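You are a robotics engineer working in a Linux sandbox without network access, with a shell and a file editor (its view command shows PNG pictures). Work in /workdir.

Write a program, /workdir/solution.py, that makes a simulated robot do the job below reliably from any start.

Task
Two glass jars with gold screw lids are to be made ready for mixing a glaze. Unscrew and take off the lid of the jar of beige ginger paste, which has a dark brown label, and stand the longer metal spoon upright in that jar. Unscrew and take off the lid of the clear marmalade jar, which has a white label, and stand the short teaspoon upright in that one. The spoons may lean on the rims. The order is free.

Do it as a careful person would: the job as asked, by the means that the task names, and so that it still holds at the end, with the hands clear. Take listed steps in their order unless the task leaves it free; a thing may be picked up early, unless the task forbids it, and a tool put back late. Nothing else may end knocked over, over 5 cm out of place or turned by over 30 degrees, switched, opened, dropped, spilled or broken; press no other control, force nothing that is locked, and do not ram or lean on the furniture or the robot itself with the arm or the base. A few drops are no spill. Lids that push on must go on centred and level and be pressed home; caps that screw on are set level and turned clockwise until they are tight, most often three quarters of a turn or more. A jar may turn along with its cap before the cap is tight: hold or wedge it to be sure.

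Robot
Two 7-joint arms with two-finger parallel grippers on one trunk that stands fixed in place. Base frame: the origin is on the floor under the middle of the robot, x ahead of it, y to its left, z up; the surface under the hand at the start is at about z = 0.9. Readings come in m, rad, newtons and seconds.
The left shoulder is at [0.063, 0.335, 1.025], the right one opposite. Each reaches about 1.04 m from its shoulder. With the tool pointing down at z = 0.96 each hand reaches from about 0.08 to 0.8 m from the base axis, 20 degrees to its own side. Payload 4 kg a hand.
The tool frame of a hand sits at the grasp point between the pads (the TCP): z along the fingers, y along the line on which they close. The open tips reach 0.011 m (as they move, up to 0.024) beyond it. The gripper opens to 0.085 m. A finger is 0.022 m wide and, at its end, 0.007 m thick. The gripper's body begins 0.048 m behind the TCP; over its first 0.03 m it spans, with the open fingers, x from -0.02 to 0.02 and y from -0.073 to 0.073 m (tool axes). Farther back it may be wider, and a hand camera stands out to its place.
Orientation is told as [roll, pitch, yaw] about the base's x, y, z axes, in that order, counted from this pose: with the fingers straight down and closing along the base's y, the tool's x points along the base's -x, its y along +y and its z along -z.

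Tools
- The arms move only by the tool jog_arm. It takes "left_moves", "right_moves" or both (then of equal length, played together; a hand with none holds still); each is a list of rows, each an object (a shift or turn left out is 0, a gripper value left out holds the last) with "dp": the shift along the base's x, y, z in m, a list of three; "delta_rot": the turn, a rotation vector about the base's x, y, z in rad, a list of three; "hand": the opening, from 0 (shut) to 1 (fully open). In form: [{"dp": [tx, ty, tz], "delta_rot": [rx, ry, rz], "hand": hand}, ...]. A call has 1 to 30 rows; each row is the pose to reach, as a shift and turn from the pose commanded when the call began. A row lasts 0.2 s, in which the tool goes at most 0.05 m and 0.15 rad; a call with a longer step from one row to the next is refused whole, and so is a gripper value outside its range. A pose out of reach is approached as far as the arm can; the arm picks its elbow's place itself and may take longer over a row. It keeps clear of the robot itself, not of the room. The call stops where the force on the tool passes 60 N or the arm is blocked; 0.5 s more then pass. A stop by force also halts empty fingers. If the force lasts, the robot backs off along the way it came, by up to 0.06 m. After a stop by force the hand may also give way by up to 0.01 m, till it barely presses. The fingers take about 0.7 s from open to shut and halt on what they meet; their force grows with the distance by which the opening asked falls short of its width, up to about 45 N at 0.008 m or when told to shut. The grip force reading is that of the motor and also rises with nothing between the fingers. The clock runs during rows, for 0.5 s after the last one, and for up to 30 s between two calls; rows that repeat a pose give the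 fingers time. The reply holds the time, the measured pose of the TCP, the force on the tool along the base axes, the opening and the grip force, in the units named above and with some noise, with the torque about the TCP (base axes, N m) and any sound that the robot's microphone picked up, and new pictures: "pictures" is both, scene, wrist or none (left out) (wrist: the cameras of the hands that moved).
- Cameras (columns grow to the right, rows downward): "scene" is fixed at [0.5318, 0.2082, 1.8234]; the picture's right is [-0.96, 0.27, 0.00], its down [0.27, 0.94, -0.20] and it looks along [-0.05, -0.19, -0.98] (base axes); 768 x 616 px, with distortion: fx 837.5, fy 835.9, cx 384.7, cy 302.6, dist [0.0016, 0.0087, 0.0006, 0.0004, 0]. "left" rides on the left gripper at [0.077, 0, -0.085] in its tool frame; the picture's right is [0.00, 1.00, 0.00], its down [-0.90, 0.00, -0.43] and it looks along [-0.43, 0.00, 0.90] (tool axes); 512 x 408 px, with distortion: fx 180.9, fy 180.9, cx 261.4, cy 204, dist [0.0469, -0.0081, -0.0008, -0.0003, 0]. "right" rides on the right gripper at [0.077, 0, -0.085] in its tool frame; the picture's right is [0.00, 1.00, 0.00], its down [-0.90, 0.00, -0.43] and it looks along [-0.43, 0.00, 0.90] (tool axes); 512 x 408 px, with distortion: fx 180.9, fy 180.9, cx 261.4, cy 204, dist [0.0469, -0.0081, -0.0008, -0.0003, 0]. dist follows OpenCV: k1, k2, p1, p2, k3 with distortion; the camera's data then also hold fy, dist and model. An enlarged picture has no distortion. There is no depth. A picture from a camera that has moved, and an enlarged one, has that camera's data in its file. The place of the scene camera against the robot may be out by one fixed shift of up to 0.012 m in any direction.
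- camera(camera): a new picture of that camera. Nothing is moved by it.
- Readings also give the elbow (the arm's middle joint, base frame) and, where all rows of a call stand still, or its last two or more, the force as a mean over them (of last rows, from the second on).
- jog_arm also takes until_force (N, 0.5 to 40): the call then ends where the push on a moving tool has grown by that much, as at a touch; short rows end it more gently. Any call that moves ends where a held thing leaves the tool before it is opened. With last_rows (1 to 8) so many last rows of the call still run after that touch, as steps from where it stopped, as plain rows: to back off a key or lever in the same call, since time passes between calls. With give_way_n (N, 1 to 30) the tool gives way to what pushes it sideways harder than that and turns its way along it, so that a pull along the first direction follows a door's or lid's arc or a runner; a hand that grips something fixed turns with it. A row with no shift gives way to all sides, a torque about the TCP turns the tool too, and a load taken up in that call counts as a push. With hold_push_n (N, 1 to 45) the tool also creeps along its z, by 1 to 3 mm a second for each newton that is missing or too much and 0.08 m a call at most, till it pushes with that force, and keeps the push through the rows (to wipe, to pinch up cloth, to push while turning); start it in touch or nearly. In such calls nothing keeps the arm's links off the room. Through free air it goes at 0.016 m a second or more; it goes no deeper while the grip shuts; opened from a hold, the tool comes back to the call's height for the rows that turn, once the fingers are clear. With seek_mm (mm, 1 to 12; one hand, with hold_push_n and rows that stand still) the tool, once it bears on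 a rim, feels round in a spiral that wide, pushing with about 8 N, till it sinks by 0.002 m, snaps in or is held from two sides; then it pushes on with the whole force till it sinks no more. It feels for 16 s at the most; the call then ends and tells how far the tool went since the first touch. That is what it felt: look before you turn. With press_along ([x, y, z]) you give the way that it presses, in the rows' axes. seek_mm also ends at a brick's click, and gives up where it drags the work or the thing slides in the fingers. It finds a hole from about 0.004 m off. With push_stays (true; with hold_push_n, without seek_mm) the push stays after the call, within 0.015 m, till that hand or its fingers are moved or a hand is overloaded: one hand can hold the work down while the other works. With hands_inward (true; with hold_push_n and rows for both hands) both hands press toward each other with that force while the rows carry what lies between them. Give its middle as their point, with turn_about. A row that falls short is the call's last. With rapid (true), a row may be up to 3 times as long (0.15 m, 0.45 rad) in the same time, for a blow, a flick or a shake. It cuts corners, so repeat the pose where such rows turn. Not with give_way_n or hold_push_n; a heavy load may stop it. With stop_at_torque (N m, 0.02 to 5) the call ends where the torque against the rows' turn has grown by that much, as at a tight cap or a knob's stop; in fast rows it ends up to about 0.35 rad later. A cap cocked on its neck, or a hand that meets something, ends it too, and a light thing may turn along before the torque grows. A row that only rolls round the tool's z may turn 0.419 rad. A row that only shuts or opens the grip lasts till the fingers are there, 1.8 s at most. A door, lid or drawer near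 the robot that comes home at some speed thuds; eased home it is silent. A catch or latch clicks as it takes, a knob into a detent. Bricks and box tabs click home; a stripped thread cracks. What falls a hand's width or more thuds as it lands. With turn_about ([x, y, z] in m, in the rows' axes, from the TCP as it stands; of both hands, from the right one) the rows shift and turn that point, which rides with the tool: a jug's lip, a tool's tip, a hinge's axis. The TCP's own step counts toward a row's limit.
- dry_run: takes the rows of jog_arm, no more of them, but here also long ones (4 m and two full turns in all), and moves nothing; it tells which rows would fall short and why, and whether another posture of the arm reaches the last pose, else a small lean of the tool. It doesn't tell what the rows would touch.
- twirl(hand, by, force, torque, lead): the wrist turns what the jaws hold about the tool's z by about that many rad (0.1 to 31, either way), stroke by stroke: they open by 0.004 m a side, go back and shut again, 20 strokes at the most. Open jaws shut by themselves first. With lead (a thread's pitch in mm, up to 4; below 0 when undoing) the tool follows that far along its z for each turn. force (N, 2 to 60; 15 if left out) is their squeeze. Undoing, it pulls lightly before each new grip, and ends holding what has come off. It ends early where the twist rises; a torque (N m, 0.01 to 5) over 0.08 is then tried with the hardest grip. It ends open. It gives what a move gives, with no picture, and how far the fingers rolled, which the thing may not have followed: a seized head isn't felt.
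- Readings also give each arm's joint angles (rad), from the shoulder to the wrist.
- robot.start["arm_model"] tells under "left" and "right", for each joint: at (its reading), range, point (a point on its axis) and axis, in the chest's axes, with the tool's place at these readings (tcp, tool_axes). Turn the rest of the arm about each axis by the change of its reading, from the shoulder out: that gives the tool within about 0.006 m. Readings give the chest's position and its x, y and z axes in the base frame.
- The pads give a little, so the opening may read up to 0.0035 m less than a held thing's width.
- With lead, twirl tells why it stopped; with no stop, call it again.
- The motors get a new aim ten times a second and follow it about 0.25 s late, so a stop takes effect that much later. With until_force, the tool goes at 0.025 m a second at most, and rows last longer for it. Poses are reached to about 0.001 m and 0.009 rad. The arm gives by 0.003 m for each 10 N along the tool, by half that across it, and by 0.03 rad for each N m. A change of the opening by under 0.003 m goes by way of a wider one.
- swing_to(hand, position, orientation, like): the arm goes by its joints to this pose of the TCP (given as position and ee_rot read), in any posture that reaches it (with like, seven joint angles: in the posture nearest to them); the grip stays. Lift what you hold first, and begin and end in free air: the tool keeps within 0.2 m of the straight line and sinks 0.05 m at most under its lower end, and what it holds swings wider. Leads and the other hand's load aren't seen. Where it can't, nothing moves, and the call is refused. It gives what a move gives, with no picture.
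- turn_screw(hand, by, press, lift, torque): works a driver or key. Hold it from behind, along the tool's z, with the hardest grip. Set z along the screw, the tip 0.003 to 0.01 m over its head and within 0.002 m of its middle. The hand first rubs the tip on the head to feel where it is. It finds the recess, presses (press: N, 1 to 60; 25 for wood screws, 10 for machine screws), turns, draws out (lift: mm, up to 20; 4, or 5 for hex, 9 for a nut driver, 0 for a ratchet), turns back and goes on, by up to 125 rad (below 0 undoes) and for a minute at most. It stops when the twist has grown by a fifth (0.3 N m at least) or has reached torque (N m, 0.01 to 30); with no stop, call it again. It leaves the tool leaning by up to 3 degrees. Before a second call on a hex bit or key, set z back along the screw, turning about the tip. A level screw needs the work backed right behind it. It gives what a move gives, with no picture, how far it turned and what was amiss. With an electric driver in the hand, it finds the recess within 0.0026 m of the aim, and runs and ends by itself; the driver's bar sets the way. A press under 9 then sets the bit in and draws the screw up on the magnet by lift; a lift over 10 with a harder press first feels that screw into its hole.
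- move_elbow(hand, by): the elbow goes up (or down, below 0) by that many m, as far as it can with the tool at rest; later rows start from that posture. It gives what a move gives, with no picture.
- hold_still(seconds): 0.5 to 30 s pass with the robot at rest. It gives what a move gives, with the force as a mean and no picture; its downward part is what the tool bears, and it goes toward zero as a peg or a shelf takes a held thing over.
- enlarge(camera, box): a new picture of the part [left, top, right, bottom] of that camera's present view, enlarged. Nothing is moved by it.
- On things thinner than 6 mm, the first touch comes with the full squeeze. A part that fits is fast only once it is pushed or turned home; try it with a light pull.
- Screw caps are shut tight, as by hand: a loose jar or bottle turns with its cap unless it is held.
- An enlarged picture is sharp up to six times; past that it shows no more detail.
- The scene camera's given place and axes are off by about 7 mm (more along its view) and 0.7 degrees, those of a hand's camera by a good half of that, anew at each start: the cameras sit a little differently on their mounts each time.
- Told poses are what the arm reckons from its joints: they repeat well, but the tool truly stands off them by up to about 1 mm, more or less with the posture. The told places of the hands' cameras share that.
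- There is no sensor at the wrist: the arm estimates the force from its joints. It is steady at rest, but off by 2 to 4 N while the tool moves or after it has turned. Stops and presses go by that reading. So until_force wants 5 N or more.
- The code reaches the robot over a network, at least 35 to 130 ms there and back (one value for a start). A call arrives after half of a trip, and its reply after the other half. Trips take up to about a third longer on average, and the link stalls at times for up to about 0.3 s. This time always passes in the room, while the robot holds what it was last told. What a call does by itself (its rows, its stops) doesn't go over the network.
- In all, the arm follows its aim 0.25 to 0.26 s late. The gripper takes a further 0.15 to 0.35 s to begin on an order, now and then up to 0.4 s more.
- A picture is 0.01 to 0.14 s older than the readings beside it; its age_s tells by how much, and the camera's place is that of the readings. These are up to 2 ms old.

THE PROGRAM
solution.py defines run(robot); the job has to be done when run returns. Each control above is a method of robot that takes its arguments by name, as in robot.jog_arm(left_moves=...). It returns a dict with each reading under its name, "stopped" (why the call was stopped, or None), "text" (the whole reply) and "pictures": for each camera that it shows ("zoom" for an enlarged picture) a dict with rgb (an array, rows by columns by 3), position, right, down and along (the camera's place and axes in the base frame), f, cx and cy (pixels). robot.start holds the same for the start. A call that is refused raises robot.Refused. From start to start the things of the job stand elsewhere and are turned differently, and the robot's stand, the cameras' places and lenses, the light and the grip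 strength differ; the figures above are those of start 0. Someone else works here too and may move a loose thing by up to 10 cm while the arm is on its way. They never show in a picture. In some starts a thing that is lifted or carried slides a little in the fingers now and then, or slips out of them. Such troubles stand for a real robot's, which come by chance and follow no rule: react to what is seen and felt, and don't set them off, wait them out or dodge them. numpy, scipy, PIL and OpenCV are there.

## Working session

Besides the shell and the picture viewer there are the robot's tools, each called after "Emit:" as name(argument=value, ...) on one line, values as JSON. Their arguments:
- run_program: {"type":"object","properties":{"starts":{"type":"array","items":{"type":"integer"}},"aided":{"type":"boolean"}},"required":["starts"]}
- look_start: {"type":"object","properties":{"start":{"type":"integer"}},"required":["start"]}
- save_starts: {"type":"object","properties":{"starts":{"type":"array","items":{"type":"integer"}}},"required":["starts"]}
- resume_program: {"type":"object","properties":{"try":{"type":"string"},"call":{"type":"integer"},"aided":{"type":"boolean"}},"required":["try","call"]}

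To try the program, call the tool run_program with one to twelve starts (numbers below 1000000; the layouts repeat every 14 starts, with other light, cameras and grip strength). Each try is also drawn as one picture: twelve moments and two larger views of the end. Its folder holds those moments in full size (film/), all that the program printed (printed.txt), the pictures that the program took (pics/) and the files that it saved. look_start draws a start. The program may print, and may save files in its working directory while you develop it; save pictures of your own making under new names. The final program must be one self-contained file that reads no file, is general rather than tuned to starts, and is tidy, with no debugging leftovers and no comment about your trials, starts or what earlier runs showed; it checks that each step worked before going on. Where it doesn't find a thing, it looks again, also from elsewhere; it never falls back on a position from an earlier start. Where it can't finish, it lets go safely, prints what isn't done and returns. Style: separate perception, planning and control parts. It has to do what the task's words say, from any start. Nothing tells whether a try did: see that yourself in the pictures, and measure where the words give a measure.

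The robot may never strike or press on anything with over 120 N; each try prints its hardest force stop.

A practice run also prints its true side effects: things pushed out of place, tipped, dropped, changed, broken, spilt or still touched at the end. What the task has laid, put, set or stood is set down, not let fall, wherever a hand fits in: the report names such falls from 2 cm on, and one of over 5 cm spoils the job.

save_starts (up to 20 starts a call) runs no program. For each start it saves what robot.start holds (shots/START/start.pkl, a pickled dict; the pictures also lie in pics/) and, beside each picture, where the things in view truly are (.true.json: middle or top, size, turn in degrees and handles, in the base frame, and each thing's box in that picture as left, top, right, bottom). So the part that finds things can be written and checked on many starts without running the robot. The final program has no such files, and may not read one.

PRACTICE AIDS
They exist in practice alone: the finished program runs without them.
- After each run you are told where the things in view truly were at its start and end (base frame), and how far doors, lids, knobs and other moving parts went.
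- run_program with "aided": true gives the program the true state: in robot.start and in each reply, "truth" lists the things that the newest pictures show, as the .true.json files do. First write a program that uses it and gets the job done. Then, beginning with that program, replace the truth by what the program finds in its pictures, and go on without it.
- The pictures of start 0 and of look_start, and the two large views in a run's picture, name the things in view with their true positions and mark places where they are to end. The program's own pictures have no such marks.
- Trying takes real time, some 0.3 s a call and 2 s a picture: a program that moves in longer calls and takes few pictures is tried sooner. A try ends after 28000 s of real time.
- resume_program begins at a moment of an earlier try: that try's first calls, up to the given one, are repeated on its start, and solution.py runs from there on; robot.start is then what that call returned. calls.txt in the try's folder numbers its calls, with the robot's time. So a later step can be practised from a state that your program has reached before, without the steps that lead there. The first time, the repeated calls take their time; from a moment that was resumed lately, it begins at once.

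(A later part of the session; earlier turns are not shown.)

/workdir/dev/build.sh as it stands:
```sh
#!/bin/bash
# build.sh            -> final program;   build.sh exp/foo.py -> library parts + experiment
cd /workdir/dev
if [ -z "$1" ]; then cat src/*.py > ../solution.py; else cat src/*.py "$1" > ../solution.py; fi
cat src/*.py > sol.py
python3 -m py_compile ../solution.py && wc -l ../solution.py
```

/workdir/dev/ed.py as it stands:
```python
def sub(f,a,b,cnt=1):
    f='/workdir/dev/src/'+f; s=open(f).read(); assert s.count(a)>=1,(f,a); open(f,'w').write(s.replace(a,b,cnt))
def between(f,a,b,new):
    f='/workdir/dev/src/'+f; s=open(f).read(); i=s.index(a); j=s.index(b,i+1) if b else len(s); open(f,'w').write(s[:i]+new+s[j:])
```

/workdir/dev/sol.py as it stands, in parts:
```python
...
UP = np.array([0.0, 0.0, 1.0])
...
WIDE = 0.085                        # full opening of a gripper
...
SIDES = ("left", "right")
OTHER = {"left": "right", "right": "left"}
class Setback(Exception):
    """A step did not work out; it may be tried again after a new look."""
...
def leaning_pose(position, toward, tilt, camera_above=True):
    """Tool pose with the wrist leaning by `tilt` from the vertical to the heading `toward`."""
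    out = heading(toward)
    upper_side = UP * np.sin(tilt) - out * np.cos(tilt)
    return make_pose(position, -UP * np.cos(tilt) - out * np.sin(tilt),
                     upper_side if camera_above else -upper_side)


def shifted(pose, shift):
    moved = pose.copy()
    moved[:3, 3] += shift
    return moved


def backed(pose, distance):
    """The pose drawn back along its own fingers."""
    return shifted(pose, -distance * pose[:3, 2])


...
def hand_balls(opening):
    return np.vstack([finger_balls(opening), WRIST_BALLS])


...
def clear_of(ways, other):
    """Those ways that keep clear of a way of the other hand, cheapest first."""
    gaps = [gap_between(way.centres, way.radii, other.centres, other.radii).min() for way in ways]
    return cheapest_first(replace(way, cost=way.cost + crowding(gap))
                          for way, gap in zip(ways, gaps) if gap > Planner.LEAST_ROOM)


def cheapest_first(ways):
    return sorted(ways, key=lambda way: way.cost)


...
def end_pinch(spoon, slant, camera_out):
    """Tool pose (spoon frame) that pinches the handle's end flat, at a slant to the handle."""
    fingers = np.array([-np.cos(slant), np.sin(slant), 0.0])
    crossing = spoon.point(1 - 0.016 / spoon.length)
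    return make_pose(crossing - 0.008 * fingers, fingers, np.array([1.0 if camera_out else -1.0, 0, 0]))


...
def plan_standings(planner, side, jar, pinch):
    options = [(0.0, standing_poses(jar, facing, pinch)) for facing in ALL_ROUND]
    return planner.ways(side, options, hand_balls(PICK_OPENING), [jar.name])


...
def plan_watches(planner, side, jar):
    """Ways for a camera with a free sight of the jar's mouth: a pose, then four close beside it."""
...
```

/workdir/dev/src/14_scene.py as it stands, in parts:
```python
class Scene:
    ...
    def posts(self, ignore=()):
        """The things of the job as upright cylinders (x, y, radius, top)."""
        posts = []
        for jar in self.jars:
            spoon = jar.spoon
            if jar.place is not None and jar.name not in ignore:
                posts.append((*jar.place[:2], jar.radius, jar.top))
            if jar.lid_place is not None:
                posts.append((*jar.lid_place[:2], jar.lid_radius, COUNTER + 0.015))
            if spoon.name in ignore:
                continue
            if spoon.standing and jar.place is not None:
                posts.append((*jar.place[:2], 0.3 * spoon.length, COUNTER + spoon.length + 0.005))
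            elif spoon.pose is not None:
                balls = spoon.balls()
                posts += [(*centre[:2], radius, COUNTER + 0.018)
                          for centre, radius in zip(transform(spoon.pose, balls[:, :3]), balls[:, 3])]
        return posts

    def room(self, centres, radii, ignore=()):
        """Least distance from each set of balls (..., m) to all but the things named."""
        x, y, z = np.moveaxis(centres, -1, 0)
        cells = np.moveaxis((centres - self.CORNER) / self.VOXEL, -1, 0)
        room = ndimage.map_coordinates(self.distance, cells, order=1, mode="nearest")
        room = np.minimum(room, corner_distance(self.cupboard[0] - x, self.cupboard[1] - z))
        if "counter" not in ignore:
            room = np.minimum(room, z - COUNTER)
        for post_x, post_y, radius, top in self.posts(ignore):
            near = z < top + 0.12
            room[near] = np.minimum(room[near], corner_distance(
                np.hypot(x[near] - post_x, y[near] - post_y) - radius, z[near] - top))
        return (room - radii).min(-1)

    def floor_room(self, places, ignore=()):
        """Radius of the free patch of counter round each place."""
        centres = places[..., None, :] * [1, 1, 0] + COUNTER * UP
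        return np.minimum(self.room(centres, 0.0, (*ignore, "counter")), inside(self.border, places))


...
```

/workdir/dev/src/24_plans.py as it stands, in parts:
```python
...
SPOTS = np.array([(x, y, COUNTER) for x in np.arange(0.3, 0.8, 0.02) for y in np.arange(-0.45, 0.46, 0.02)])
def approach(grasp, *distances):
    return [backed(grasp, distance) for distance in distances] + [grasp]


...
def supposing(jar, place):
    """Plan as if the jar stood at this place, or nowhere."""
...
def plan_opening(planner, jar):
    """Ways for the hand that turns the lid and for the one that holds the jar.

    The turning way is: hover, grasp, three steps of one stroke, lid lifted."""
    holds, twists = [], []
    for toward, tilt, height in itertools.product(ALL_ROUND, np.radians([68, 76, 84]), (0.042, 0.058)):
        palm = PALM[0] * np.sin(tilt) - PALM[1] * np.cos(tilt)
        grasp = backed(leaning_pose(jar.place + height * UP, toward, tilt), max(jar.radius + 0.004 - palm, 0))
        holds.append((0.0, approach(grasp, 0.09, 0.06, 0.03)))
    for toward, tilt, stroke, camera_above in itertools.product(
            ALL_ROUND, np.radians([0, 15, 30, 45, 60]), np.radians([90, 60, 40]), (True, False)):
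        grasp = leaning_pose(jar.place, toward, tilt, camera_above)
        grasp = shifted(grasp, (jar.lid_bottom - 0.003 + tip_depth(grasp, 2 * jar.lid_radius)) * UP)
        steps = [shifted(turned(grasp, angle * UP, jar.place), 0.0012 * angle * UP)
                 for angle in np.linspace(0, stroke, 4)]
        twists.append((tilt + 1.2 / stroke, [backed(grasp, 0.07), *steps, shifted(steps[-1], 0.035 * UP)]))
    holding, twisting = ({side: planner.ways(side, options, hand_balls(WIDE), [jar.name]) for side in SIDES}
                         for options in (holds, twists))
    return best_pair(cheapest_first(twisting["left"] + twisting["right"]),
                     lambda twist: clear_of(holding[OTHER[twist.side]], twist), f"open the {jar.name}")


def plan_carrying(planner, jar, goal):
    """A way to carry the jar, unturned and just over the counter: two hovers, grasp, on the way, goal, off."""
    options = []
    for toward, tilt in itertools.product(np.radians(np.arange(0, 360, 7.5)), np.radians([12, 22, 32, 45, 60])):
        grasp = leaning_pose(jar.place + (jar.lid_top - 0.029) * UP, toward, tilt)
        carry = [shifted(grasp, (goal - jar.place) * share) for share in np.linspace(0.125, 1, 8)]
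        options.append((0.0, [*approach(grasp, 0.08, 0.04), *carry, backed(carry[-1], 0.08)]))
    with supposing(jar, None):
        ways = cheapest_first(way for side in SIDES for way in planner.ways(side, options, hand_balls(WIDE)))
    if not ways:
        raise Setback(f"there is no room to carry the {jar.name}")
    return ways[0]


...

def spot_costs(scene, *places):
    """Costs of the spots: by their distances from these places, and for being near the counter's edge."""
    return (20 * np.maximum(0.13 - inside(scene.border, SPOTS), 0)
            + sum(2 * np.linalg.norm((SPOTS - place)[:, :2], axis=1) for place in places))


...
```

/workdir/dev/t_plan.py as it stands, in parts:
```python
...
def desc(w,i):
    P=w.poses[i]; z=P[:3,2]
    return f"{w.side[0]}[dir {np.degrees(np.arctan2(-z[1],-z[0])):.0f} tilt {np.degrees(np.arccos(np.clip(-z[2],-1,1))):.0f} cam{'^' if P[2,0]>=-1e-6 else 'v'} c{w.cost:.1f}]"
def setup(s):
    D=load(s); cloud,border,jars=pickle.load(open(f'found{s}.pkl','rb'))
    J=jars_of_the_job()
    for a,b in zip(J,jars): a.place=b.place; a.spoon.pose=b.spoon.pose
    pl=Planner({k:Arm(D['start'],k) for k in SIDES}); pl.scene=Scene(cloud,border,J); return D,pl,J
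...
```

```bash
cd /workdir/dev && python3 - <<'EOF'
from ed import *
between('24_plans.py','def plan_carrying(','def spot_costs(','''def corridor_room(scene, jar, goals, ignore=()):
    """Least room beside the jar on the straight line to each goal; what it touches at the start is no hindrance."""
    lines = jar.place + (goals - jar.place)[:, None] * np.linspace(0, 1, 40)[:, None]
    room = scene.floor_room(lines, [jar.name, *ignore]) - jar.radius
    return room.min(1) - np.minimum(room[:, 0], 0)


def plan_carrying(planner, jar, goal):
    """A way to carry the jar, unturned and as low as may be.

    It is: two hovers, grasp, lifted, seven steps to over the goal, down, off."""
    lift = UP * (0.007 if corridor_room(planner.scene, jar, goal[None])[0] > 0.003 else 0.025)
    options = []
    for toward, tilt in itertools.product(np.radians(np.arange(0, 360, 7.5)), np.radians([12, 22, 32, 45, 60])):
        grasp = leaning_pose(jar.place + (jar.lid_top - 0.029) * UP, toward, tilt)
        down = shifted(grasp, goal - jar.place)
        carry = [shifted(grasp, lift + (goal - jar.place) * share) for share in np.linspace(0, 1, 8)]
        options.append((0.0, [*approach(grasp, 0.07, 0.035), *carry, down, backed(down, 0.07)]))
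    with supposing(jar, None):
        ways = cheapest_first(way for side in SIDES for way in planner.ways(side, options, hand_balls(WIDE)))
    if not ways:
        raise Setback(f"there is no room to carry the {jar.name}")
    return ways[0]


def plan_work_spot(planner, jar):
    """A place to which the jar can be carried in a straight line, and where it can be opened."""
    scene = planner.scene
    on_the_way = corridor_room(scene, jar, SPOTS, scene.flat_things())
    there = scene.floor_room(SPOTS, [jar.name]) - jar.radius
    costs = (np.linalg.norm(SPOTS - jar.place, axis=1) + 1.5 * np.abs(SPOTS[:, 0] - 0.5)
             - 3 * np.minimum(there, 0.08) - 20 * np.minimum(on_the_way, 0.01)
             - 10 * np.clip(corridor_room(scene, jar, SPOTS), 0, 0.005))
    usable = [index for index in np.argsort(costs) if on_the_way[index] > -0.005 and there[index] > 0.01]
    for spot in SPOTS[usable[:48:3]]:
        with suppress(Setback):
            plan_carrying(planner, jar, spot)
            with supposing(jar, spot):
                plan_opening(planner, jar)
            return spot
    raise Setback(f"there is no place at which the {jar.name} can be opened")


''')
sub('24_plans.py','0.0012 * angle * UP','jar.lead * angle * UP')
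sub('14_scene.py','if jar.lid_place is not None:','if jar.lid_place is not None and "lid" not in ignore:')
sub('14_scene.py','''    def room(self, centres, radii, ignore=()):
        """Least''','''    def flat_things(self):
        return ["lid"] + [jar.spoon.name for jar in self.jars if not jar.spoon.standing]

    def room(self, centres, radii, ignore=()):
        """Least''')
EOF
./build.sh >/dev/null; (python3 t_plan.py 17 1 16 18 10 5 6 > p1.log 2>&1 & python3 t_plan.py 7 8 9 11 12 13 14 > p2.log 2>&1; wait); cat p1.log p2.log | cut -c1-330
```

```text
17 cupboard [0.631 1.398]
  marm tw r[dir -180 tilt 0 cam^ c1.3] s90 ho l[dir 60 tilt 84 cam^ c2.0] r1112 lid[ 0.46 -0.07] 3s
       pick r[dir -180 tilt 0 cam^ c0.5] r2 slant 35 True offer [0.5  0.08 1.02] r[dir -120 tilt 40 camv c2.1] l[dir 102 tilt 58 cam^ c0.9] r111 in l[dir 120 tilt 35 cam^ c0.6] w r[dir -120 tilt 50 cam^ c0.1] r211 4s
  ging FETCH [ 0.56 -0.05] r[dir -120 tilt 32 cam^ c1.1] r3 tw r[dir -150 tilt 30 cam^ c2.3] s60 ho l[dir 75 tilt 68 cam^ c1.2] r1212 lid[0.56 0.15] back r[dir -112 tilt 32 cam^ c1.0] 8s
       pick l[dir 171 tilt 12 cam^ c1.8] r2 slant 50 False offer [0.72 0.14 1.01] l[dir 103 tilt 70 camv c1.8] r[dir -164 tilt 53 camv c0.6] r221 !!! there is no room to stand the long spoon in the ginger paste jar 3s
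1 cupboard [0.668 1.398]
  marm tw r[dir -150 tilt 15 cam^ c1.5] s90 ho l[dir 75 tilt 68 cam^ c1.6] r1112 lid[ 0.52 -0.05] 2s
       pick l[dir -180 tilt 0 cam^ c0.4] r1 slant 35 True offer [0.63 0.04 1.02] l[dir 120 tilt 70 camv c2.0] r[dir -124 tilt 40 cam^ c0.7] r211 in r[dir -180 tilt 35 cam^ c0.7] w l[dir 75 tilt 65 cam^ c-0.5] r211 3s
  ging FETCH [ 0.62 -0.05] r[dir -120 tilt 32 cam^ c1.6] r2 tw r[dir -150 tilt 30 cam^ c2.5] s60 ho l[dir 75 tilt 68 cam^ c1.2] r1112 lid[0.56 0.25] back r[dir -112 tilt 32 cam^ c1.4] 4s
       pick l[dir -180 tilt 0 cam^ c0.8] r1 slant 50 False offer [0.6  0.1  1.01] l[dir 90 tilt 70 camv c2.1] r[dir -164 tilt 53 camv c0.8] r211 in r[dir -135 tilt 50 camv c1.4] w l[dir 135 tilt 65 cam^ c-0.3] r211 4s
16 cupboard [0.683 1.396]
  marm tw r[dir -120 tilt 15 cam^ c1.6] s90 ho l[dir 105 tilt 68 cam^ c1.7] r1112 lid[ 0.48 -0.01] 2s
       pick r[dir -180 tilt 0 cam^ c0.4] r1 slant 35 True offer [ 0.52 -0.11  1.02] r[dir -120 tilt 10 camv c1.9] l[dir 95 tilt 82 cam^ c1.0] r111 in l[dir 135 tilt 35 cam^ c0.6] w r[dir -120 tilt 65 cam^ c-0.0] r311 5s
  ging FETCH [ 0.58 -0.09] r[dir -120 tilt 32 cam^ c1.7] r2 tw r[dir -180 tilt 0 cam^ c1.6] s90 ho l[dir 90 tilt 76 cam^ c1.5] r1112 lid[0.54 0.09] back r[dir -135 tilt 22 cam^ c1.6] 6s
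       pick l[dir -180 tilt 0 cam^ c0.3] r1 slant 50 False offer [ 0.62 -0.04  1.01] l[dir 90 tilt 70 camv c2.5] r[dir -164 tilt 53 camv c0.8] r211 in r[dir -135 tilt 50 camv c1.2] w l[dir 135 tilt 65 cam^ c-0.3] r211 3s
18 cupboard [0.583 1.397]
  marm FETCH [ 0.38 -0.17] l[dir 142 tilt 22 cam^ c0.6] r1 tw r[dir -135 tilt 15 cam^ c1.8] s90 ho l[dir 90 tilt 68 cam^ c2.3] r1112 lid[0.38 0.03] back l[dir 135 tilt 22 cam^ c0.6] 8s
       pick r[dir -180 tilt 0 cam^ c0.2] r1 slant 35 True offer [ 0.48 -0.07  1.02] r[dir -120 tilt 10 camv c1.7] l[dir 95 tilt 82 cam^ c1.1] r111 in l[dir 60 tilt 35 cam^ c0.9] w r[dir -135 tilt 35 cam^ c2.7] r211 4s
  ging FETCH [ 0.52 -0.09] r[dir -142 tilt 22 cam^ c1.1] r1 tw r[dir -150 tilt 30 cam^ c2.3] s60 ho l[dir 75 tilt 68 cam^ c1.2] r1112 lid[0.6  0.11] back r[dir -142 tilt 22 cam^ c1.1] 6s
       pick l[dir -180 tilt 0 cam^ c0.3] r1 slant 50 False offer [ 0.52 -0.02  1.07] l[dir 90 tilt 70 camv c2.0] r[dir -164 tilt 53 camv c0.7] r211 in r[dir -135 tilt 50 camv c1.1] w l[dir 135 tilt 65 cam^ c-0.2] r211 3s
10 cupboard [0.683 1.398]
  marm tw r[dir -150 tilt 15 cam^ c1.5] s90 ho l[dir 75 tilt 68 cam^ c1.6] r1112 lid[0.5  0.03] 3s
       pick r[dir -176 tilt 15 cam^ c0.8] r2 slant 35 True offer [ 0.58 -0.06  1.03] r[dir -120 tilt 25 camv c1.9] l[dir 102 tilt 58 cam^ c0.9] r211 in l[dir 120 tilt 35 cam^ c0.5] w r[dir -120 tilt 50 cam^ c0.2] r211 5s
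  ging FETCH [0.5  0.19] l[dir 158 tilt 32 cam^ c0.6] r1 tw l[dir -180 tilt 0 cam^ c1.3] s90 ho r[dir -150 tilt 76 cam^ c1.7] r2122 lid[0.54 0.31] back l[dir 158 tilt 32 cam^ c0.6] 9s
       pick l[dir -180 tilt 0 cam^ c0.6] r2 slant 65 True offer [0.68 0.24 1.02] l[dir 120 tilt 40 camv c1.3] r[dir -130 tilt 74 cam^ c0.9] r121 in r[dir -150 tilt 65 cam^ c0.8] w l[dir 120 tilt 65 cam^ c-0.5] r212 5s
5 cupboard [0.618 1.397]
  marm tw r[dir -135 tilt 15 cam^ c1.5] s90 ho l[dir 90 tilt 68 cam^ c1.9] r1113 lid[ 0.66 -0.35] 3s
       pick l[dir -180 tilt 0 cam^ c0.3] r1 slant 35 True offer [0.44 0.14 1.08] l[dir 120 tilt 40 camv c1.9] r[dir -102 tilt 58 cam^ c0.8] r111 in r[dir -165 tilt 35 cam^ c0.7] w l[dir 90 tilt 65 cam^ c-0.3] r211 4s
  ging tw r[dir -150 tilt 30 cam^ c2.2] s60 ho l[dir 75 tilt 68 cam^ c1.2] r1212 lid[0.48 0.19] 2s
       pick l[dir -180 tilt 0 cam^ c0.5] r2 slant 35 True offer [0.64 0.14 1.01] l[dir 90 tilt 70 camv c1.9] r[dir -154 tilt 40 cam^ c0.6] r221 in r[dir -165 tilt 35 cam^ c0.6] w l[dir 90 tilt 65 cam^ c-0.5] r211 3s
6 cupboard [0.633 1.398]
  marm tw r[dir -165 tilt 15 cam^ c1.6] s90 ho l[dir 60 tilt 68 cam^ c1.7] r1112 lid[ 0.48 -0.07] 2s
       pick r[dir -180 tilt 0 cam^ c0.3] r1 slant 35 True offer [0.43 0.09 1.02] r[dir -150 tilt 40 camv c1.9] l[dir 72 tilt 58 cam^ c1.1] r111 in l[dir 120 tilt 35 cam^ c0.5] w r[dir -120 tilt 50 cam^ c0.1] r211 3s
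  ging tw l[dir 120 tilt 30 cam^ c2.6] s60 ho r[dir 150 tilt 76 cam^ c2.3] r213(2s)2 lid[0.56 0.05] 4s
       pick l[dir -180 tilt 0 cam^ c0.3] r1 slant 50 False offer [0.52 0.24 1.02] l[dir 90 tilt 40 camv c1.7] r[dir -147 tilt 66 camv c1.1] r111 in r[dir -180 tilt 50 camv c0.8] w l[dir 90 tilt 65 cam^ c-0.3] r221 2s
7 cupboard [0.682 1.398]
  marm tw r[dir -180 tilt 0 cam^ c1.3] s90 ho l[dir 105 tilt 84 cam^ c2.2] r2222 lid[ 0.48 -0.01] 3s
       pick l[dir -180 tilt 0 cam^ c0.5] r1 slant 20 True offer [0.52 0.16 1.02] l[dir 90 tilt 40 camv c2.0] r[dir -115 tilt 53 cam^ c0.8] r111 in r[dir -165 tilt 20 cam^ c0.5] w l[dir 75 tilt 65 cam^ c-0.3] r211 6s
  ging tw r[dir -135 tilt 30 cam^ c3.5] s40 ho l[dir 105 tilt 68 cam^ c1.5] r1212 lid[0.54 0.13] 2s
       pick l[dir -153 tilt 15 camv c0.9] r1 slant 50 True offer [0.71 0.12 1.07] l[dir 120 tilt 85 camv c2.0] r[dir -134 tilt 53 cam^ c0.6] r221 in r[dir -150 tilt 50 cam^ c0.6] w l[dir 105 tilt 65 cam^ c-0.6] r212 4s
8 cupboard [0.656 1.4  ]
  marm tw r[dir -165 tilt 15 cam^ c1.6] s90 ho l[dir 60 tilt 68 cam^ c1.6] r1112 lid[ 0.48 -0.09] 2s
       pick l[dir 105 tilt 15 cam^ c0.8] r2 slant 35 True offer [0.67 0.18 1.02] l[dir 120 tilt 55 camv c2.4] r[dir -124 tilt 40 cam^ c1.0] r111 in r[dir 180 tilt 35 cam^ c0.8] w l[dir 75 tilt 65 cam^ c-0.5] r111 3s
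  ging tw r[dir -150 tilt 45 cam^ c2.8] s60 ho l[dir 90 tilt 68 cam^ c1.5] r1213 lid[0.74 0.17] 2s
       pick l[dir -180 tilt 0 cam^ c0.3] r1 slant 50 True offer [0.58 0.14 1.02] l[dir 90 tilt 40 camv c1.6] r[dir -147 tilt 66 cam^ c1.0] r111 in r[dir -150 tilt 50 cam^ c0.7] w l[dir 105 tilt 65 cam^ c-0.6] r211 3s
9 cupboard [0.633 1.396]
  marm tw r[dir 180 tilt 15 cam^ c1.6] s90 ho l[dir 45 tilt 68 cam^ c2.4] r2122 lid[0.48 0.09] 2s
       pick l[dir -180 tilt 0 cam^ c0.3] r1 slant 35 True offer [0.44 0.26 1.02] l[dir 120 tilt 40 camv c2.2] r[dir -102 tilt 58 cam^ c0.9] r111 in r[dir 180 tilt 35 cam^ c0.7] w l[dir 75 tilt 65 cam^ c-0.5] r211 4s
  ging tw r[dir -135 tilt 45 cam^ c2.9] s60 ho l[dir 105 tilt 68 cam^ c1.7] r1112 lid[0.6  0.15] 1s
       pick r[dir -179 tilt 30 camv c1.7] r2 slant 50 True offer [ 0.56 -0.02  1.08] r[dir -120 tilt 40 camv c2.5] l[dir 110 tilt 84 cam^ c1.0] r211 in l[dir 150 tilt 50 cam^ c0.7] w r[dir -90 tilt 50 cam^ c0.4] r221 3s
11 cupboard [0.682 1.399]
  marm tw r[dir -180 tilt 0 cam^ c2.1] s60 ho l[dir 150 tilt 84 cam^ c2.6] r213(2s)2 lid[0.48 0.15] 4s
       pick l[dir -180 tilt 0 cam^ c0.4] r1 slant 35 True offer [0.48 0.02 1.02] l[dir 90 tilt 70 camv c2.0] r[dir -154 tilt 40 cam^ c0.8] r211 in r[dir -165 tilt 35 cam^ c0.8] w l[dir 90 tilt 65 cam^ c-0.4] r212 3s
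   X right [ 1.2  1.   0.   1.3  1.3  1.5 -2.3] [-0.1 -0.3  0.   1.5 -0.   1.5  0.1] 
    scene [ 34. -11.  -9.  -4.   2.  -6.  -7.  -5. -10.   9.  28.  52.  82. 114. 147.] 
    other [ 36.  28. -11. -18.  -2. -25. -13.  23.  60. 110. 163. 216. 252. 273. 291.] 
    trunk [47. 47. 47. 46. 46. 45. 45. 44. 44. 44. 43. 43. 43. 43. 43.]
  ging tw l[dir 120 tilt 15 cam^ c2.1] s60 ho r[dir 150 tilt 76 cam^ c1.5] r21X2 lid[0.68 0.17] 9s
       pick l[dir -180 tilt 0 cam^ c0.3] r1 slant 50 True offer [0.56 0.3  1.02] l[dir 120 tilt 40 camv c1.6] r[dir -117 tilt 66 cam^ c0.9] r111 in r[dir -150 tilt 50 cam^ c0.5] w l[dir 105 tilt 65 cam^ c-0.5] r211 3s
12 cupboard [0.636 1.397]
  marm tw l[dir -180 tilt 0 cam^ c1.6] s90 ho r[dir 150 tilt 76 cam^ c2.0] r223(3s)2 lid[0.44 0.05] 5s
       pick r[dir -180 tilt 0 cam^ c0.3] r1 slant 35 True offer [ 0.44 -0.12  1.08] r[dir -120 tilt 40 camv c2.3] l[dir 102 tilt 58 cam^ c0.8] r111 in l[dir 150 tilt 35 cam^ c0.5] w r[dir -90 tilt 50 cam^ c-0.1] r211 4s
  ging tw r[dir -150 tilt 30 cam^ c3.1] s40 ho l[dir 90 tilt 68 cam^ c1.4] r1112 lid[0.6  0.19] 1s
       pick l[dir -180 tilt 0 cam^ c0.8] r1 slant 50 False offer [0.44 0.24 1.02] l[dir 90 tilt 40 cam^ c1.7] r[dir -147 tilt 66 camv c1.2] r111 in r[dir -120 tilt 50 camv c0.9] w l[dir 120 tilt 65 cam^ c-0.3] r311 4s
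13 cupboard [0.684 1.396]
  marm tw r[dir -165 tilt 15 cam^ c1.7] s90 ho l[dir 60 tilt 68 cam^ c1.7] r1112 lid[ 0.46 -0.13] 2s
       pick l[dir -180 tilt 0 cam^ c0.2] r1 slant 20 True offer [0.48 0.02 1.02] l[dir 90 tilt 70 camv c1.8] r[dir -137 tilt 28 cam^ c0.7] r211 in r[dir -165 tilt 20 cam^ c0.5] w l[dir 75 tilt 65 cam^ c-0.3] r211 3s
  ging tw r[dir -165 tilt 30 cam^ c2.4] s60 ho l[dir 90 tilt 84 cam^ c1.9] r1112 lid[0.5  0.03] 1s
       pick l[dir -180 tilt 0 cam^ c0.2] r1 slant 50 True offer [0.61 0.16 1.07] l[dir 120 tilt 70 camv c1.9] r[dir -134 tilt 53 cam^ c0.6] r211 in r[dir -150 tilt 50 cam^ c0.6] w l[dir 105 tilt 65 cam^ c-0.6] r211 4s
14 cupboard [0.629 1.396]
  marm tw r[dir -150 tilt 15 cam^ c1.9] s60 ho l[dir 60 tilt 68 cam^ c1.7] r1112 lid[0.44 0.13] 2s
       pick l[dir -180 tilt 0 cam^ c0.5] r1 slant 35 True offer [0.46 0.04 1.02] l[dir 90 tilt 70 camv c1.8] r[dir -154 tilt 40 cam^ c1.0] r211 in r[dir -180 tilt 35 cam^ c0.7] w l[dir 75 tilt 65 cam^ c-0.5] r211 5s
  ging tw r[dir -150 tilt 15 cam^ c2.8] s40 ho l[dir 75 tilt 76 cam^ c1.4] r1212 lid[0.6  0.11] 2s
       pick l[dir -180 tilt 0 cam^ c0.1] r1 slant 35 True offer [0.52 0.28 1.02] l[dir 120 tilt 40 camv c1.8] r[dir -102 tilt 58 cam^ c0.7] r121 in r[dir -165 tilt 35 cam^ c0.6] w l[dir 90 tilt 65 cam^ c-0.5] r212 4s
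```

```bash
cd /workdir/dev && cat > t1.py <<'EOF'
from t_plan import *
D,pl,J=setup(17); jar=J[1]; J[0].closed=False; J[0].spoon.pose=None; J[0].spoon.standing=True; jar.closed=False
home=jar.place; d=np.array([.56,-.05,.9])-home; jar.spoon.pose=None
for off in (.008,.02,.03):
  jar.place=home+d/np.linalg.norm(d)*off
  W={s:plan_watches(pl,s,jar) for s in SIDES}; print(off,{s:[desc(w,0) for w in W[s][:3]]+[len(W[s])] for s in SIDES})
  for side in SIDES:
    for sl in (20,35,50,65,-20,-35,-50,-65):
      for cam in (True,False):
        S=plan_standings(pl,side,jar,end_pinch(jar.spoon,np.radians(sl),cam))
        if S: print('  ',side,sl,cam,[(desc(s,2),len(clear_of(W[OTHER[side]],s))) for s in S[:3]],len(S))
EOF
python3 t1.py | cut -c1-220
```

```text
0.008 {'left': ['l[dir 150 tilt 50 cam^ c0.8]', 'l[dir 180 tilt 50 cam^ c0.8]', 'l[dir 165 tilt 50 cam^ c0.8]', 19], 'right': ['r[dir 165 tilt 50 cam^ c0.8]', 'r[dir -165 tilt 35 cam^ c0.8]', 'r[dir 150 tilt 50 cam^ c0.8
   left 50 True [('l[dir 180 tilt 50 cam^ c1.4]', 0), ('l[dir 165 tilt 50 cam^ c1.8]', 0)] 2
   left 50 False [('l[dir 165 tilt 50 camv c0.9]', 0), ('l[dir 180 tilt 50 camv c1.1]', 0), ('l[dir 135 tilt 50 camv c1.3]', 1)] 3
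   left 65 True [('l[dir 150 tilt 65 cam^ c0.8]', 1), ('l[dir 165 tilt 65 cam^ c0.8]', 0), ('l[dir 180 tilt 65 cam^ c0.9]', 0)] 5
   left 65 False [('l[dir 135 tilt 65 camv c1.2]', 2), ('l[dir 180 tilt 65 camv c2.2]', 0)] 2
   left -50 True [('l[dir 180 tilt 50 cam^ c1.3]', 0), ('l[dir 165 tilt 50 cam^ c2.8]', 1)] 2
   left -50 False [('l[dir 180 tilt 50 camv c1.1]', 0), ('l[dir 165 tilt 50 camv c1.1]', 1), ('l[dir 135 tilt 50 camv c2.3]', 2)] 3
   left -65 True [('l[dir 180 tilt 65 cam^ c0.9]', 1), ('l[dir 165 tilt 65 cam^ c0.9]', 1), ('l[dir -165 tilt 65 cam^ c1.0]', 0)] 4
   left -65 False [('l[dir 180 tilt 65 camv c1.0]', 1)] 1
   right 35 False [('r[dir 180 tilt 35 camv c1.7]', 0), ('r[dir 165 tilt 35 camv c1.8]', 0)] 2
   right 50 True [('r[dir 180 tilt 50 cam^ c1.1]', 0), ('r[dir 165 tilt 50 cam^ c1.8]', 0), ('r[dir -165 tilt 50 cam^ c2.7]', 2)] 3
   right 50 False [('r[dir 165 tilt 50 camv c0.8]', 0), ('r[dir 180 tilt 50 camv c0.8]', 0), ('r[dir 150 tilt 50 camv c0.9]', 0)] 3
   right 65 True [('r[dir 165 tilt 65 cam^ c0.8]', 0), ('r[dir -165 tilt 65 cam^ c0.8]', 3), ('r[dir 180 tilt 65 cam^ c0.9]', 1)] 5
   right 65 False [('r[dir 165 tilt 65 camv c0.8]', 0), ('r[dir 150 tilt 65 camv c0.9]', 0), ('r[dir 135 tilt 65 camv c1.3]', 0)] 4
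   right -35 False [('r[dir 180 tilt 35 camv c1.7]', 0), ('r[dir 165 tilt 35 camv c2.8]', 0)] 2
   right -50 True [('r[dir 180 tilt 50 cam^ c1.1]', 0), ('r[dir -165 tilt 50 cam^ c1.7]', 0), ('r[dir 165 tilt 50 cam^ c2.8]', 0)] 3
   right -50 False [('r[dir 180 tilt 50 camv c0.9]', 0), ('r[dir 165 tilt 50 camv c1.0]', 0), ('r[dir -165 tilt 50 camv c1.4]', 0)] 5
   right -65 True [('r[dir -165 tilt 65 cam^ c0.8]', 0), ('r[dir 180 tilt 65 cam^ c0.9]', 0), ('r[dir 165 tilt 65 cam^ c0.9]', 0)] 5
   right -65 False [('r[dir 165 tilt 65 camv c0.9]', 0), ('r[dir 180 tilt 65 camv c1.1]', 0), ('r[dir 150 tilt 65 camv c1.6]', 0)] 3
0.02 {'left': ['l[dir 150 tilt 50 cam^ c0.8]', 'l[dir 135 tilt 50 cam^ c0.8]', 'l[dir 180 tilt 50 cam^ c0.8]', 20], 'right': ['r[dir 165 tilt 50 cam^ c0.8]', 'r[dir -150 tilt 35 cam^ c0.8]', 'r[dir -165 tilt 35 cam^ c0.8
   left 50 True [('l[dir 165 tilt 50 cam^ c1.1]', 0), ('l[dir 180 tilt 50 cam^ c1.2]', 0), ('l[dir 150 tilt 50 cam^ c2.2]', 1)] 3
   left 50 False [('l[dir 165 tilt 50 camv c0.9]', 0), ('l[dir 180 tilt 50 camv c1.0]', 0), ('l[dir 135 tilt 50 camv c1.2]', 1)] 4
   left 65 True [('l[dir 150 tilt 65 cam^ c0.7]', 1), ('l[dir 165 tilt 65 cam^ c0.8]', 0), ('l[dir 180 tilt 65 cam^ c0.8]', 0)] 6
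   left 65 False [('l[dir 135 tilt 65 camv c1.0]', 2), ('l[dir 180 tilt 65 camv c1.4]', 0), ('l[dir 120 tilt 65 camv c1.8]', 2)] 3
   left -50 True [('l[dir 180 tilt 50 cam^ c1.2]', 0), ('l[dir 165 tilt 50 cam^ c1.2]', 1)] 2
   left -50 False [('l[dir 180 tilt 50 camv c1.0]', 0), ('l[dir 165 tilt 50 camv c1.0]', 1), ('l[dir 135 tilt 50 camv c2.2]', 2)] 3
   left -65 True [('l[dir 165 tilt 65 cam^ c0.8]', 1), ('l[dir 180 tilt 65 cam^ c0.9]', 1), ('l[dir -165 tilt 65 cam^ c0.9]', 0)] 4
   left -65 False [('l[dir 180 tilt 65 camv c0.9]', 1)] 1
   right 35 False [('r[dir 165 tilt 35 camv c1.2]', 0), ('r[dir 180 tilt 35 camv c1.2]', 1), ('r[dir 150 tilt 35 camv c2.1]', 0)] 4
   right 50 True [('r[dir 180 tilt 50 cam^ c1.0]', 1), ('r[dir 165 tilt 50 cam^ c1.0]', 0), ('r[dir -165 tilt 50 cam^ c1.1]', 3)] 4
   right 50 False [('r[dir 165 tilt 50 camv c0.7]', 0), ('r[dir 180 tilt 50 camv c0.8]', 1), ('r[dir 150 tilt 50 camv c0.8]', 0)] 5
   right 65 True [('r[dir 165 tilt 65 cam^ c0.8]', 0), ('r[dir 150 tilt 65 cam^ c0.8]', 0), ('r[dir 180 tilt 65 cam^ c0.8]', 2)] 6
   right 65 False [('r[dir 165 tilt 65 camv c0.7]', 0), ('r[dir 150 tilt 65 camv c0.8]', 0), ('r[dir 135 tilt 65 camv c1.1]', 0)] 4
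   right -35 False [('r[dir 180 tilt 35 camv c1.2]', 0), ('r[dir 165 tilt 35 camv c1.4]', 0), ('r[dir -150 tilt 35 camv c2.0]', 1)] 3
   right -50 True [('r[dir -165 tilt 50 cam^ c0.9]', 0), ('r[dir 180 tilt 50 cam^ c1.0]', 0), ('r[dir 165 tilt 50 cam^ c1.2]', 0)] 4
   right -50 False [('r[dir 180 tilt 50 camv c0.9]', 0), ('r[dir 165 tilt 50 camv c0.9]', 0), ('r[dir 150 tilt 50 camv c1.2]', 0)] 6
   right -65 True [('r[dir 165 tilt 65 cam^ c0.8]', 0), ('r[dir -165 tilt 65 cam^ c0.8]', 1), ('r[dir 180 tilt 65 cam^ c0.9]', 0)] 5
   right -65 False [('r[dir 165 tilt 65 camv c0.8]', 0), ('r[dir 180 tilt 65 camv c1.1]', 0), ('r[dir 150 tilt 65 camv c1.2]', 0)] 3
0.03 {'left': ['l[dir 135 tilt 50 cam^ c0.8]', 'l[dir 150 tilt 50 cam^ c0.8]', 'l[dir 180 tilt 50 cam^ c0.8]', 21], 'right': ['r[dir 165 tilt 50 cam^ c0.8]', 'r[dir 150 tilt 50 cam^ c0.9]', 'r[dir -165 tilt 35 cam^ c0.9]
   left 50 True [('l[dir 165 tilt 50 cam^ c1.0]', 1), ('l[dir 150 tilt 50 cam^ c1.2]', 2), ('l[dir 180 tilt 50 cam^ c1.2]', 0)] 3
   left 50 False [('l[dir 165 tilt 50 camv c0.9]', 1), ('l[dir 180 tilt 50 camv c0.9]', 0), ('l[dir 120 tilt 50 camv c1.0]', 2)] 4
   left 65 True [('l[dir 150 tilt 65 cam^ c0.7]', 2), ('l[dir 165 tilt 65 cam^ c0.8]', 1), ('l[dir 135 tilt 65 cam^ c0.8]', 2)] 6
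   left 65 False [('l[dir 135 tilt 65 camv c0.9]', 2), ('l[dir 180 tilt 65 camv c1.1]', 0), ('l[dir 120 tilt 65 camv c1.1]', 2)] 3
   left -50 True [('l[dir 165 tilt 50 cam^ c1.0]', 2), ('l[dir 180 tilt 50 cam^ c1.1]', 1), ('l[dir 150 tilt 50 cam^ c2.1]', 2)] 3
   left -50 False [('l[dir 180 tilt 50 camv c1.0]', 1), ('l[dir 165 tilt 50 camv c1.0]', 2), ('l[dir 135 tilt 50 camv c1.7]', 2)] 4
   left -65 True [('l[dir 180 tilt 65 cam^ c0.8]', 2), ('l[dir 165 tilt 65 cam^ c0.8]', 2), ('l[dir 150 tilt 65 cam^ c0.9]', 2)] 5
   left -65 False [('l[dir 180 tilt 65 camv c0.9]', 2), ('l[dir 135 tilt 65 camv c1.6]', 3), ('l[dir -165 tilt 65 camv c2.2]', 1)] 3
   right 35 False [('r[dir 165 tilt 35 camv c1.0]', 0), ('r[dir 180 tilt 35 camv c1.0]', 1), ('r[dir 150 tilt 35 camv c1.5]', 0)] 4
   right 50 True [('r[dir -165 tilt 50 cam^ c0.9]', 4), ('r[dir 180 tilt 50 cam^ c1.0]', 2), ('r[dir 165 tilt 50 cam^ c1.0]', 0)] 5
   right 50 False [('r[dir 165 tilt 50 camv c0.7]', 0), ('r[dir 180 tilt 50 camv c0.8]', 2), ('r[dir 150 tilt 50 camv c0.8]', 0)] 7
   right 65 True [('r[dir 165 tilt 65 cam^ c0.8]', 1), ('r[dir 150 tilt 65 cam^ c0.8]', 0), ('r[dir 180 tilt 65 cam^ c0.8]', 3)] 6
   right 65 False [('r[dir 165 tilt 65 camv c0.7]', 1), ('r[dir 150 tilt 65 camv c0.8]', 0), ('r[dir 135 tilt 65 camv c1.0]', 0)] 4
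   right -35 False [('r[dir 180 tilt 35 camv c1.0]', 0), ('r[dir 165 tilt 35 camv c1.1]', 0), ('r[dir -135 tilt 35 camv c2.1]', 4)] 3
   right -50 True [('r[dir -165 tilt 50 cam^ c0.9]', 1), ('r[dir 180 tilt 50 cam^ c1.0]', 0), ('r[dir 165 tilt 50 cam^ c1.0]', 0)] 5
   right -50 False [('r[dir 165 tilt 50 camv c0.8]', 0), ('r[dir 180 tilt 50 camv c0.8]', 0), ('r[dir 150 tilt 50 camv c1.0]', 0)] 5
   right -65 True [('r[dir 165 tilt 65 cam^ c0.8]', 0), ('r[dir 180 tilt 65 cam^ c0.9]', 0), ('r[dir -150 tilt 65 cam^ c0.9]', 4)] 6
   right -65 False [('r[dir 165 tilt 65 camv c0.8]', 0), ('r[dir 150 tilt 65 camv c0.9]', 0), ('r[dir 180 tilt 65 camv c1.0]', 0)] 5
```

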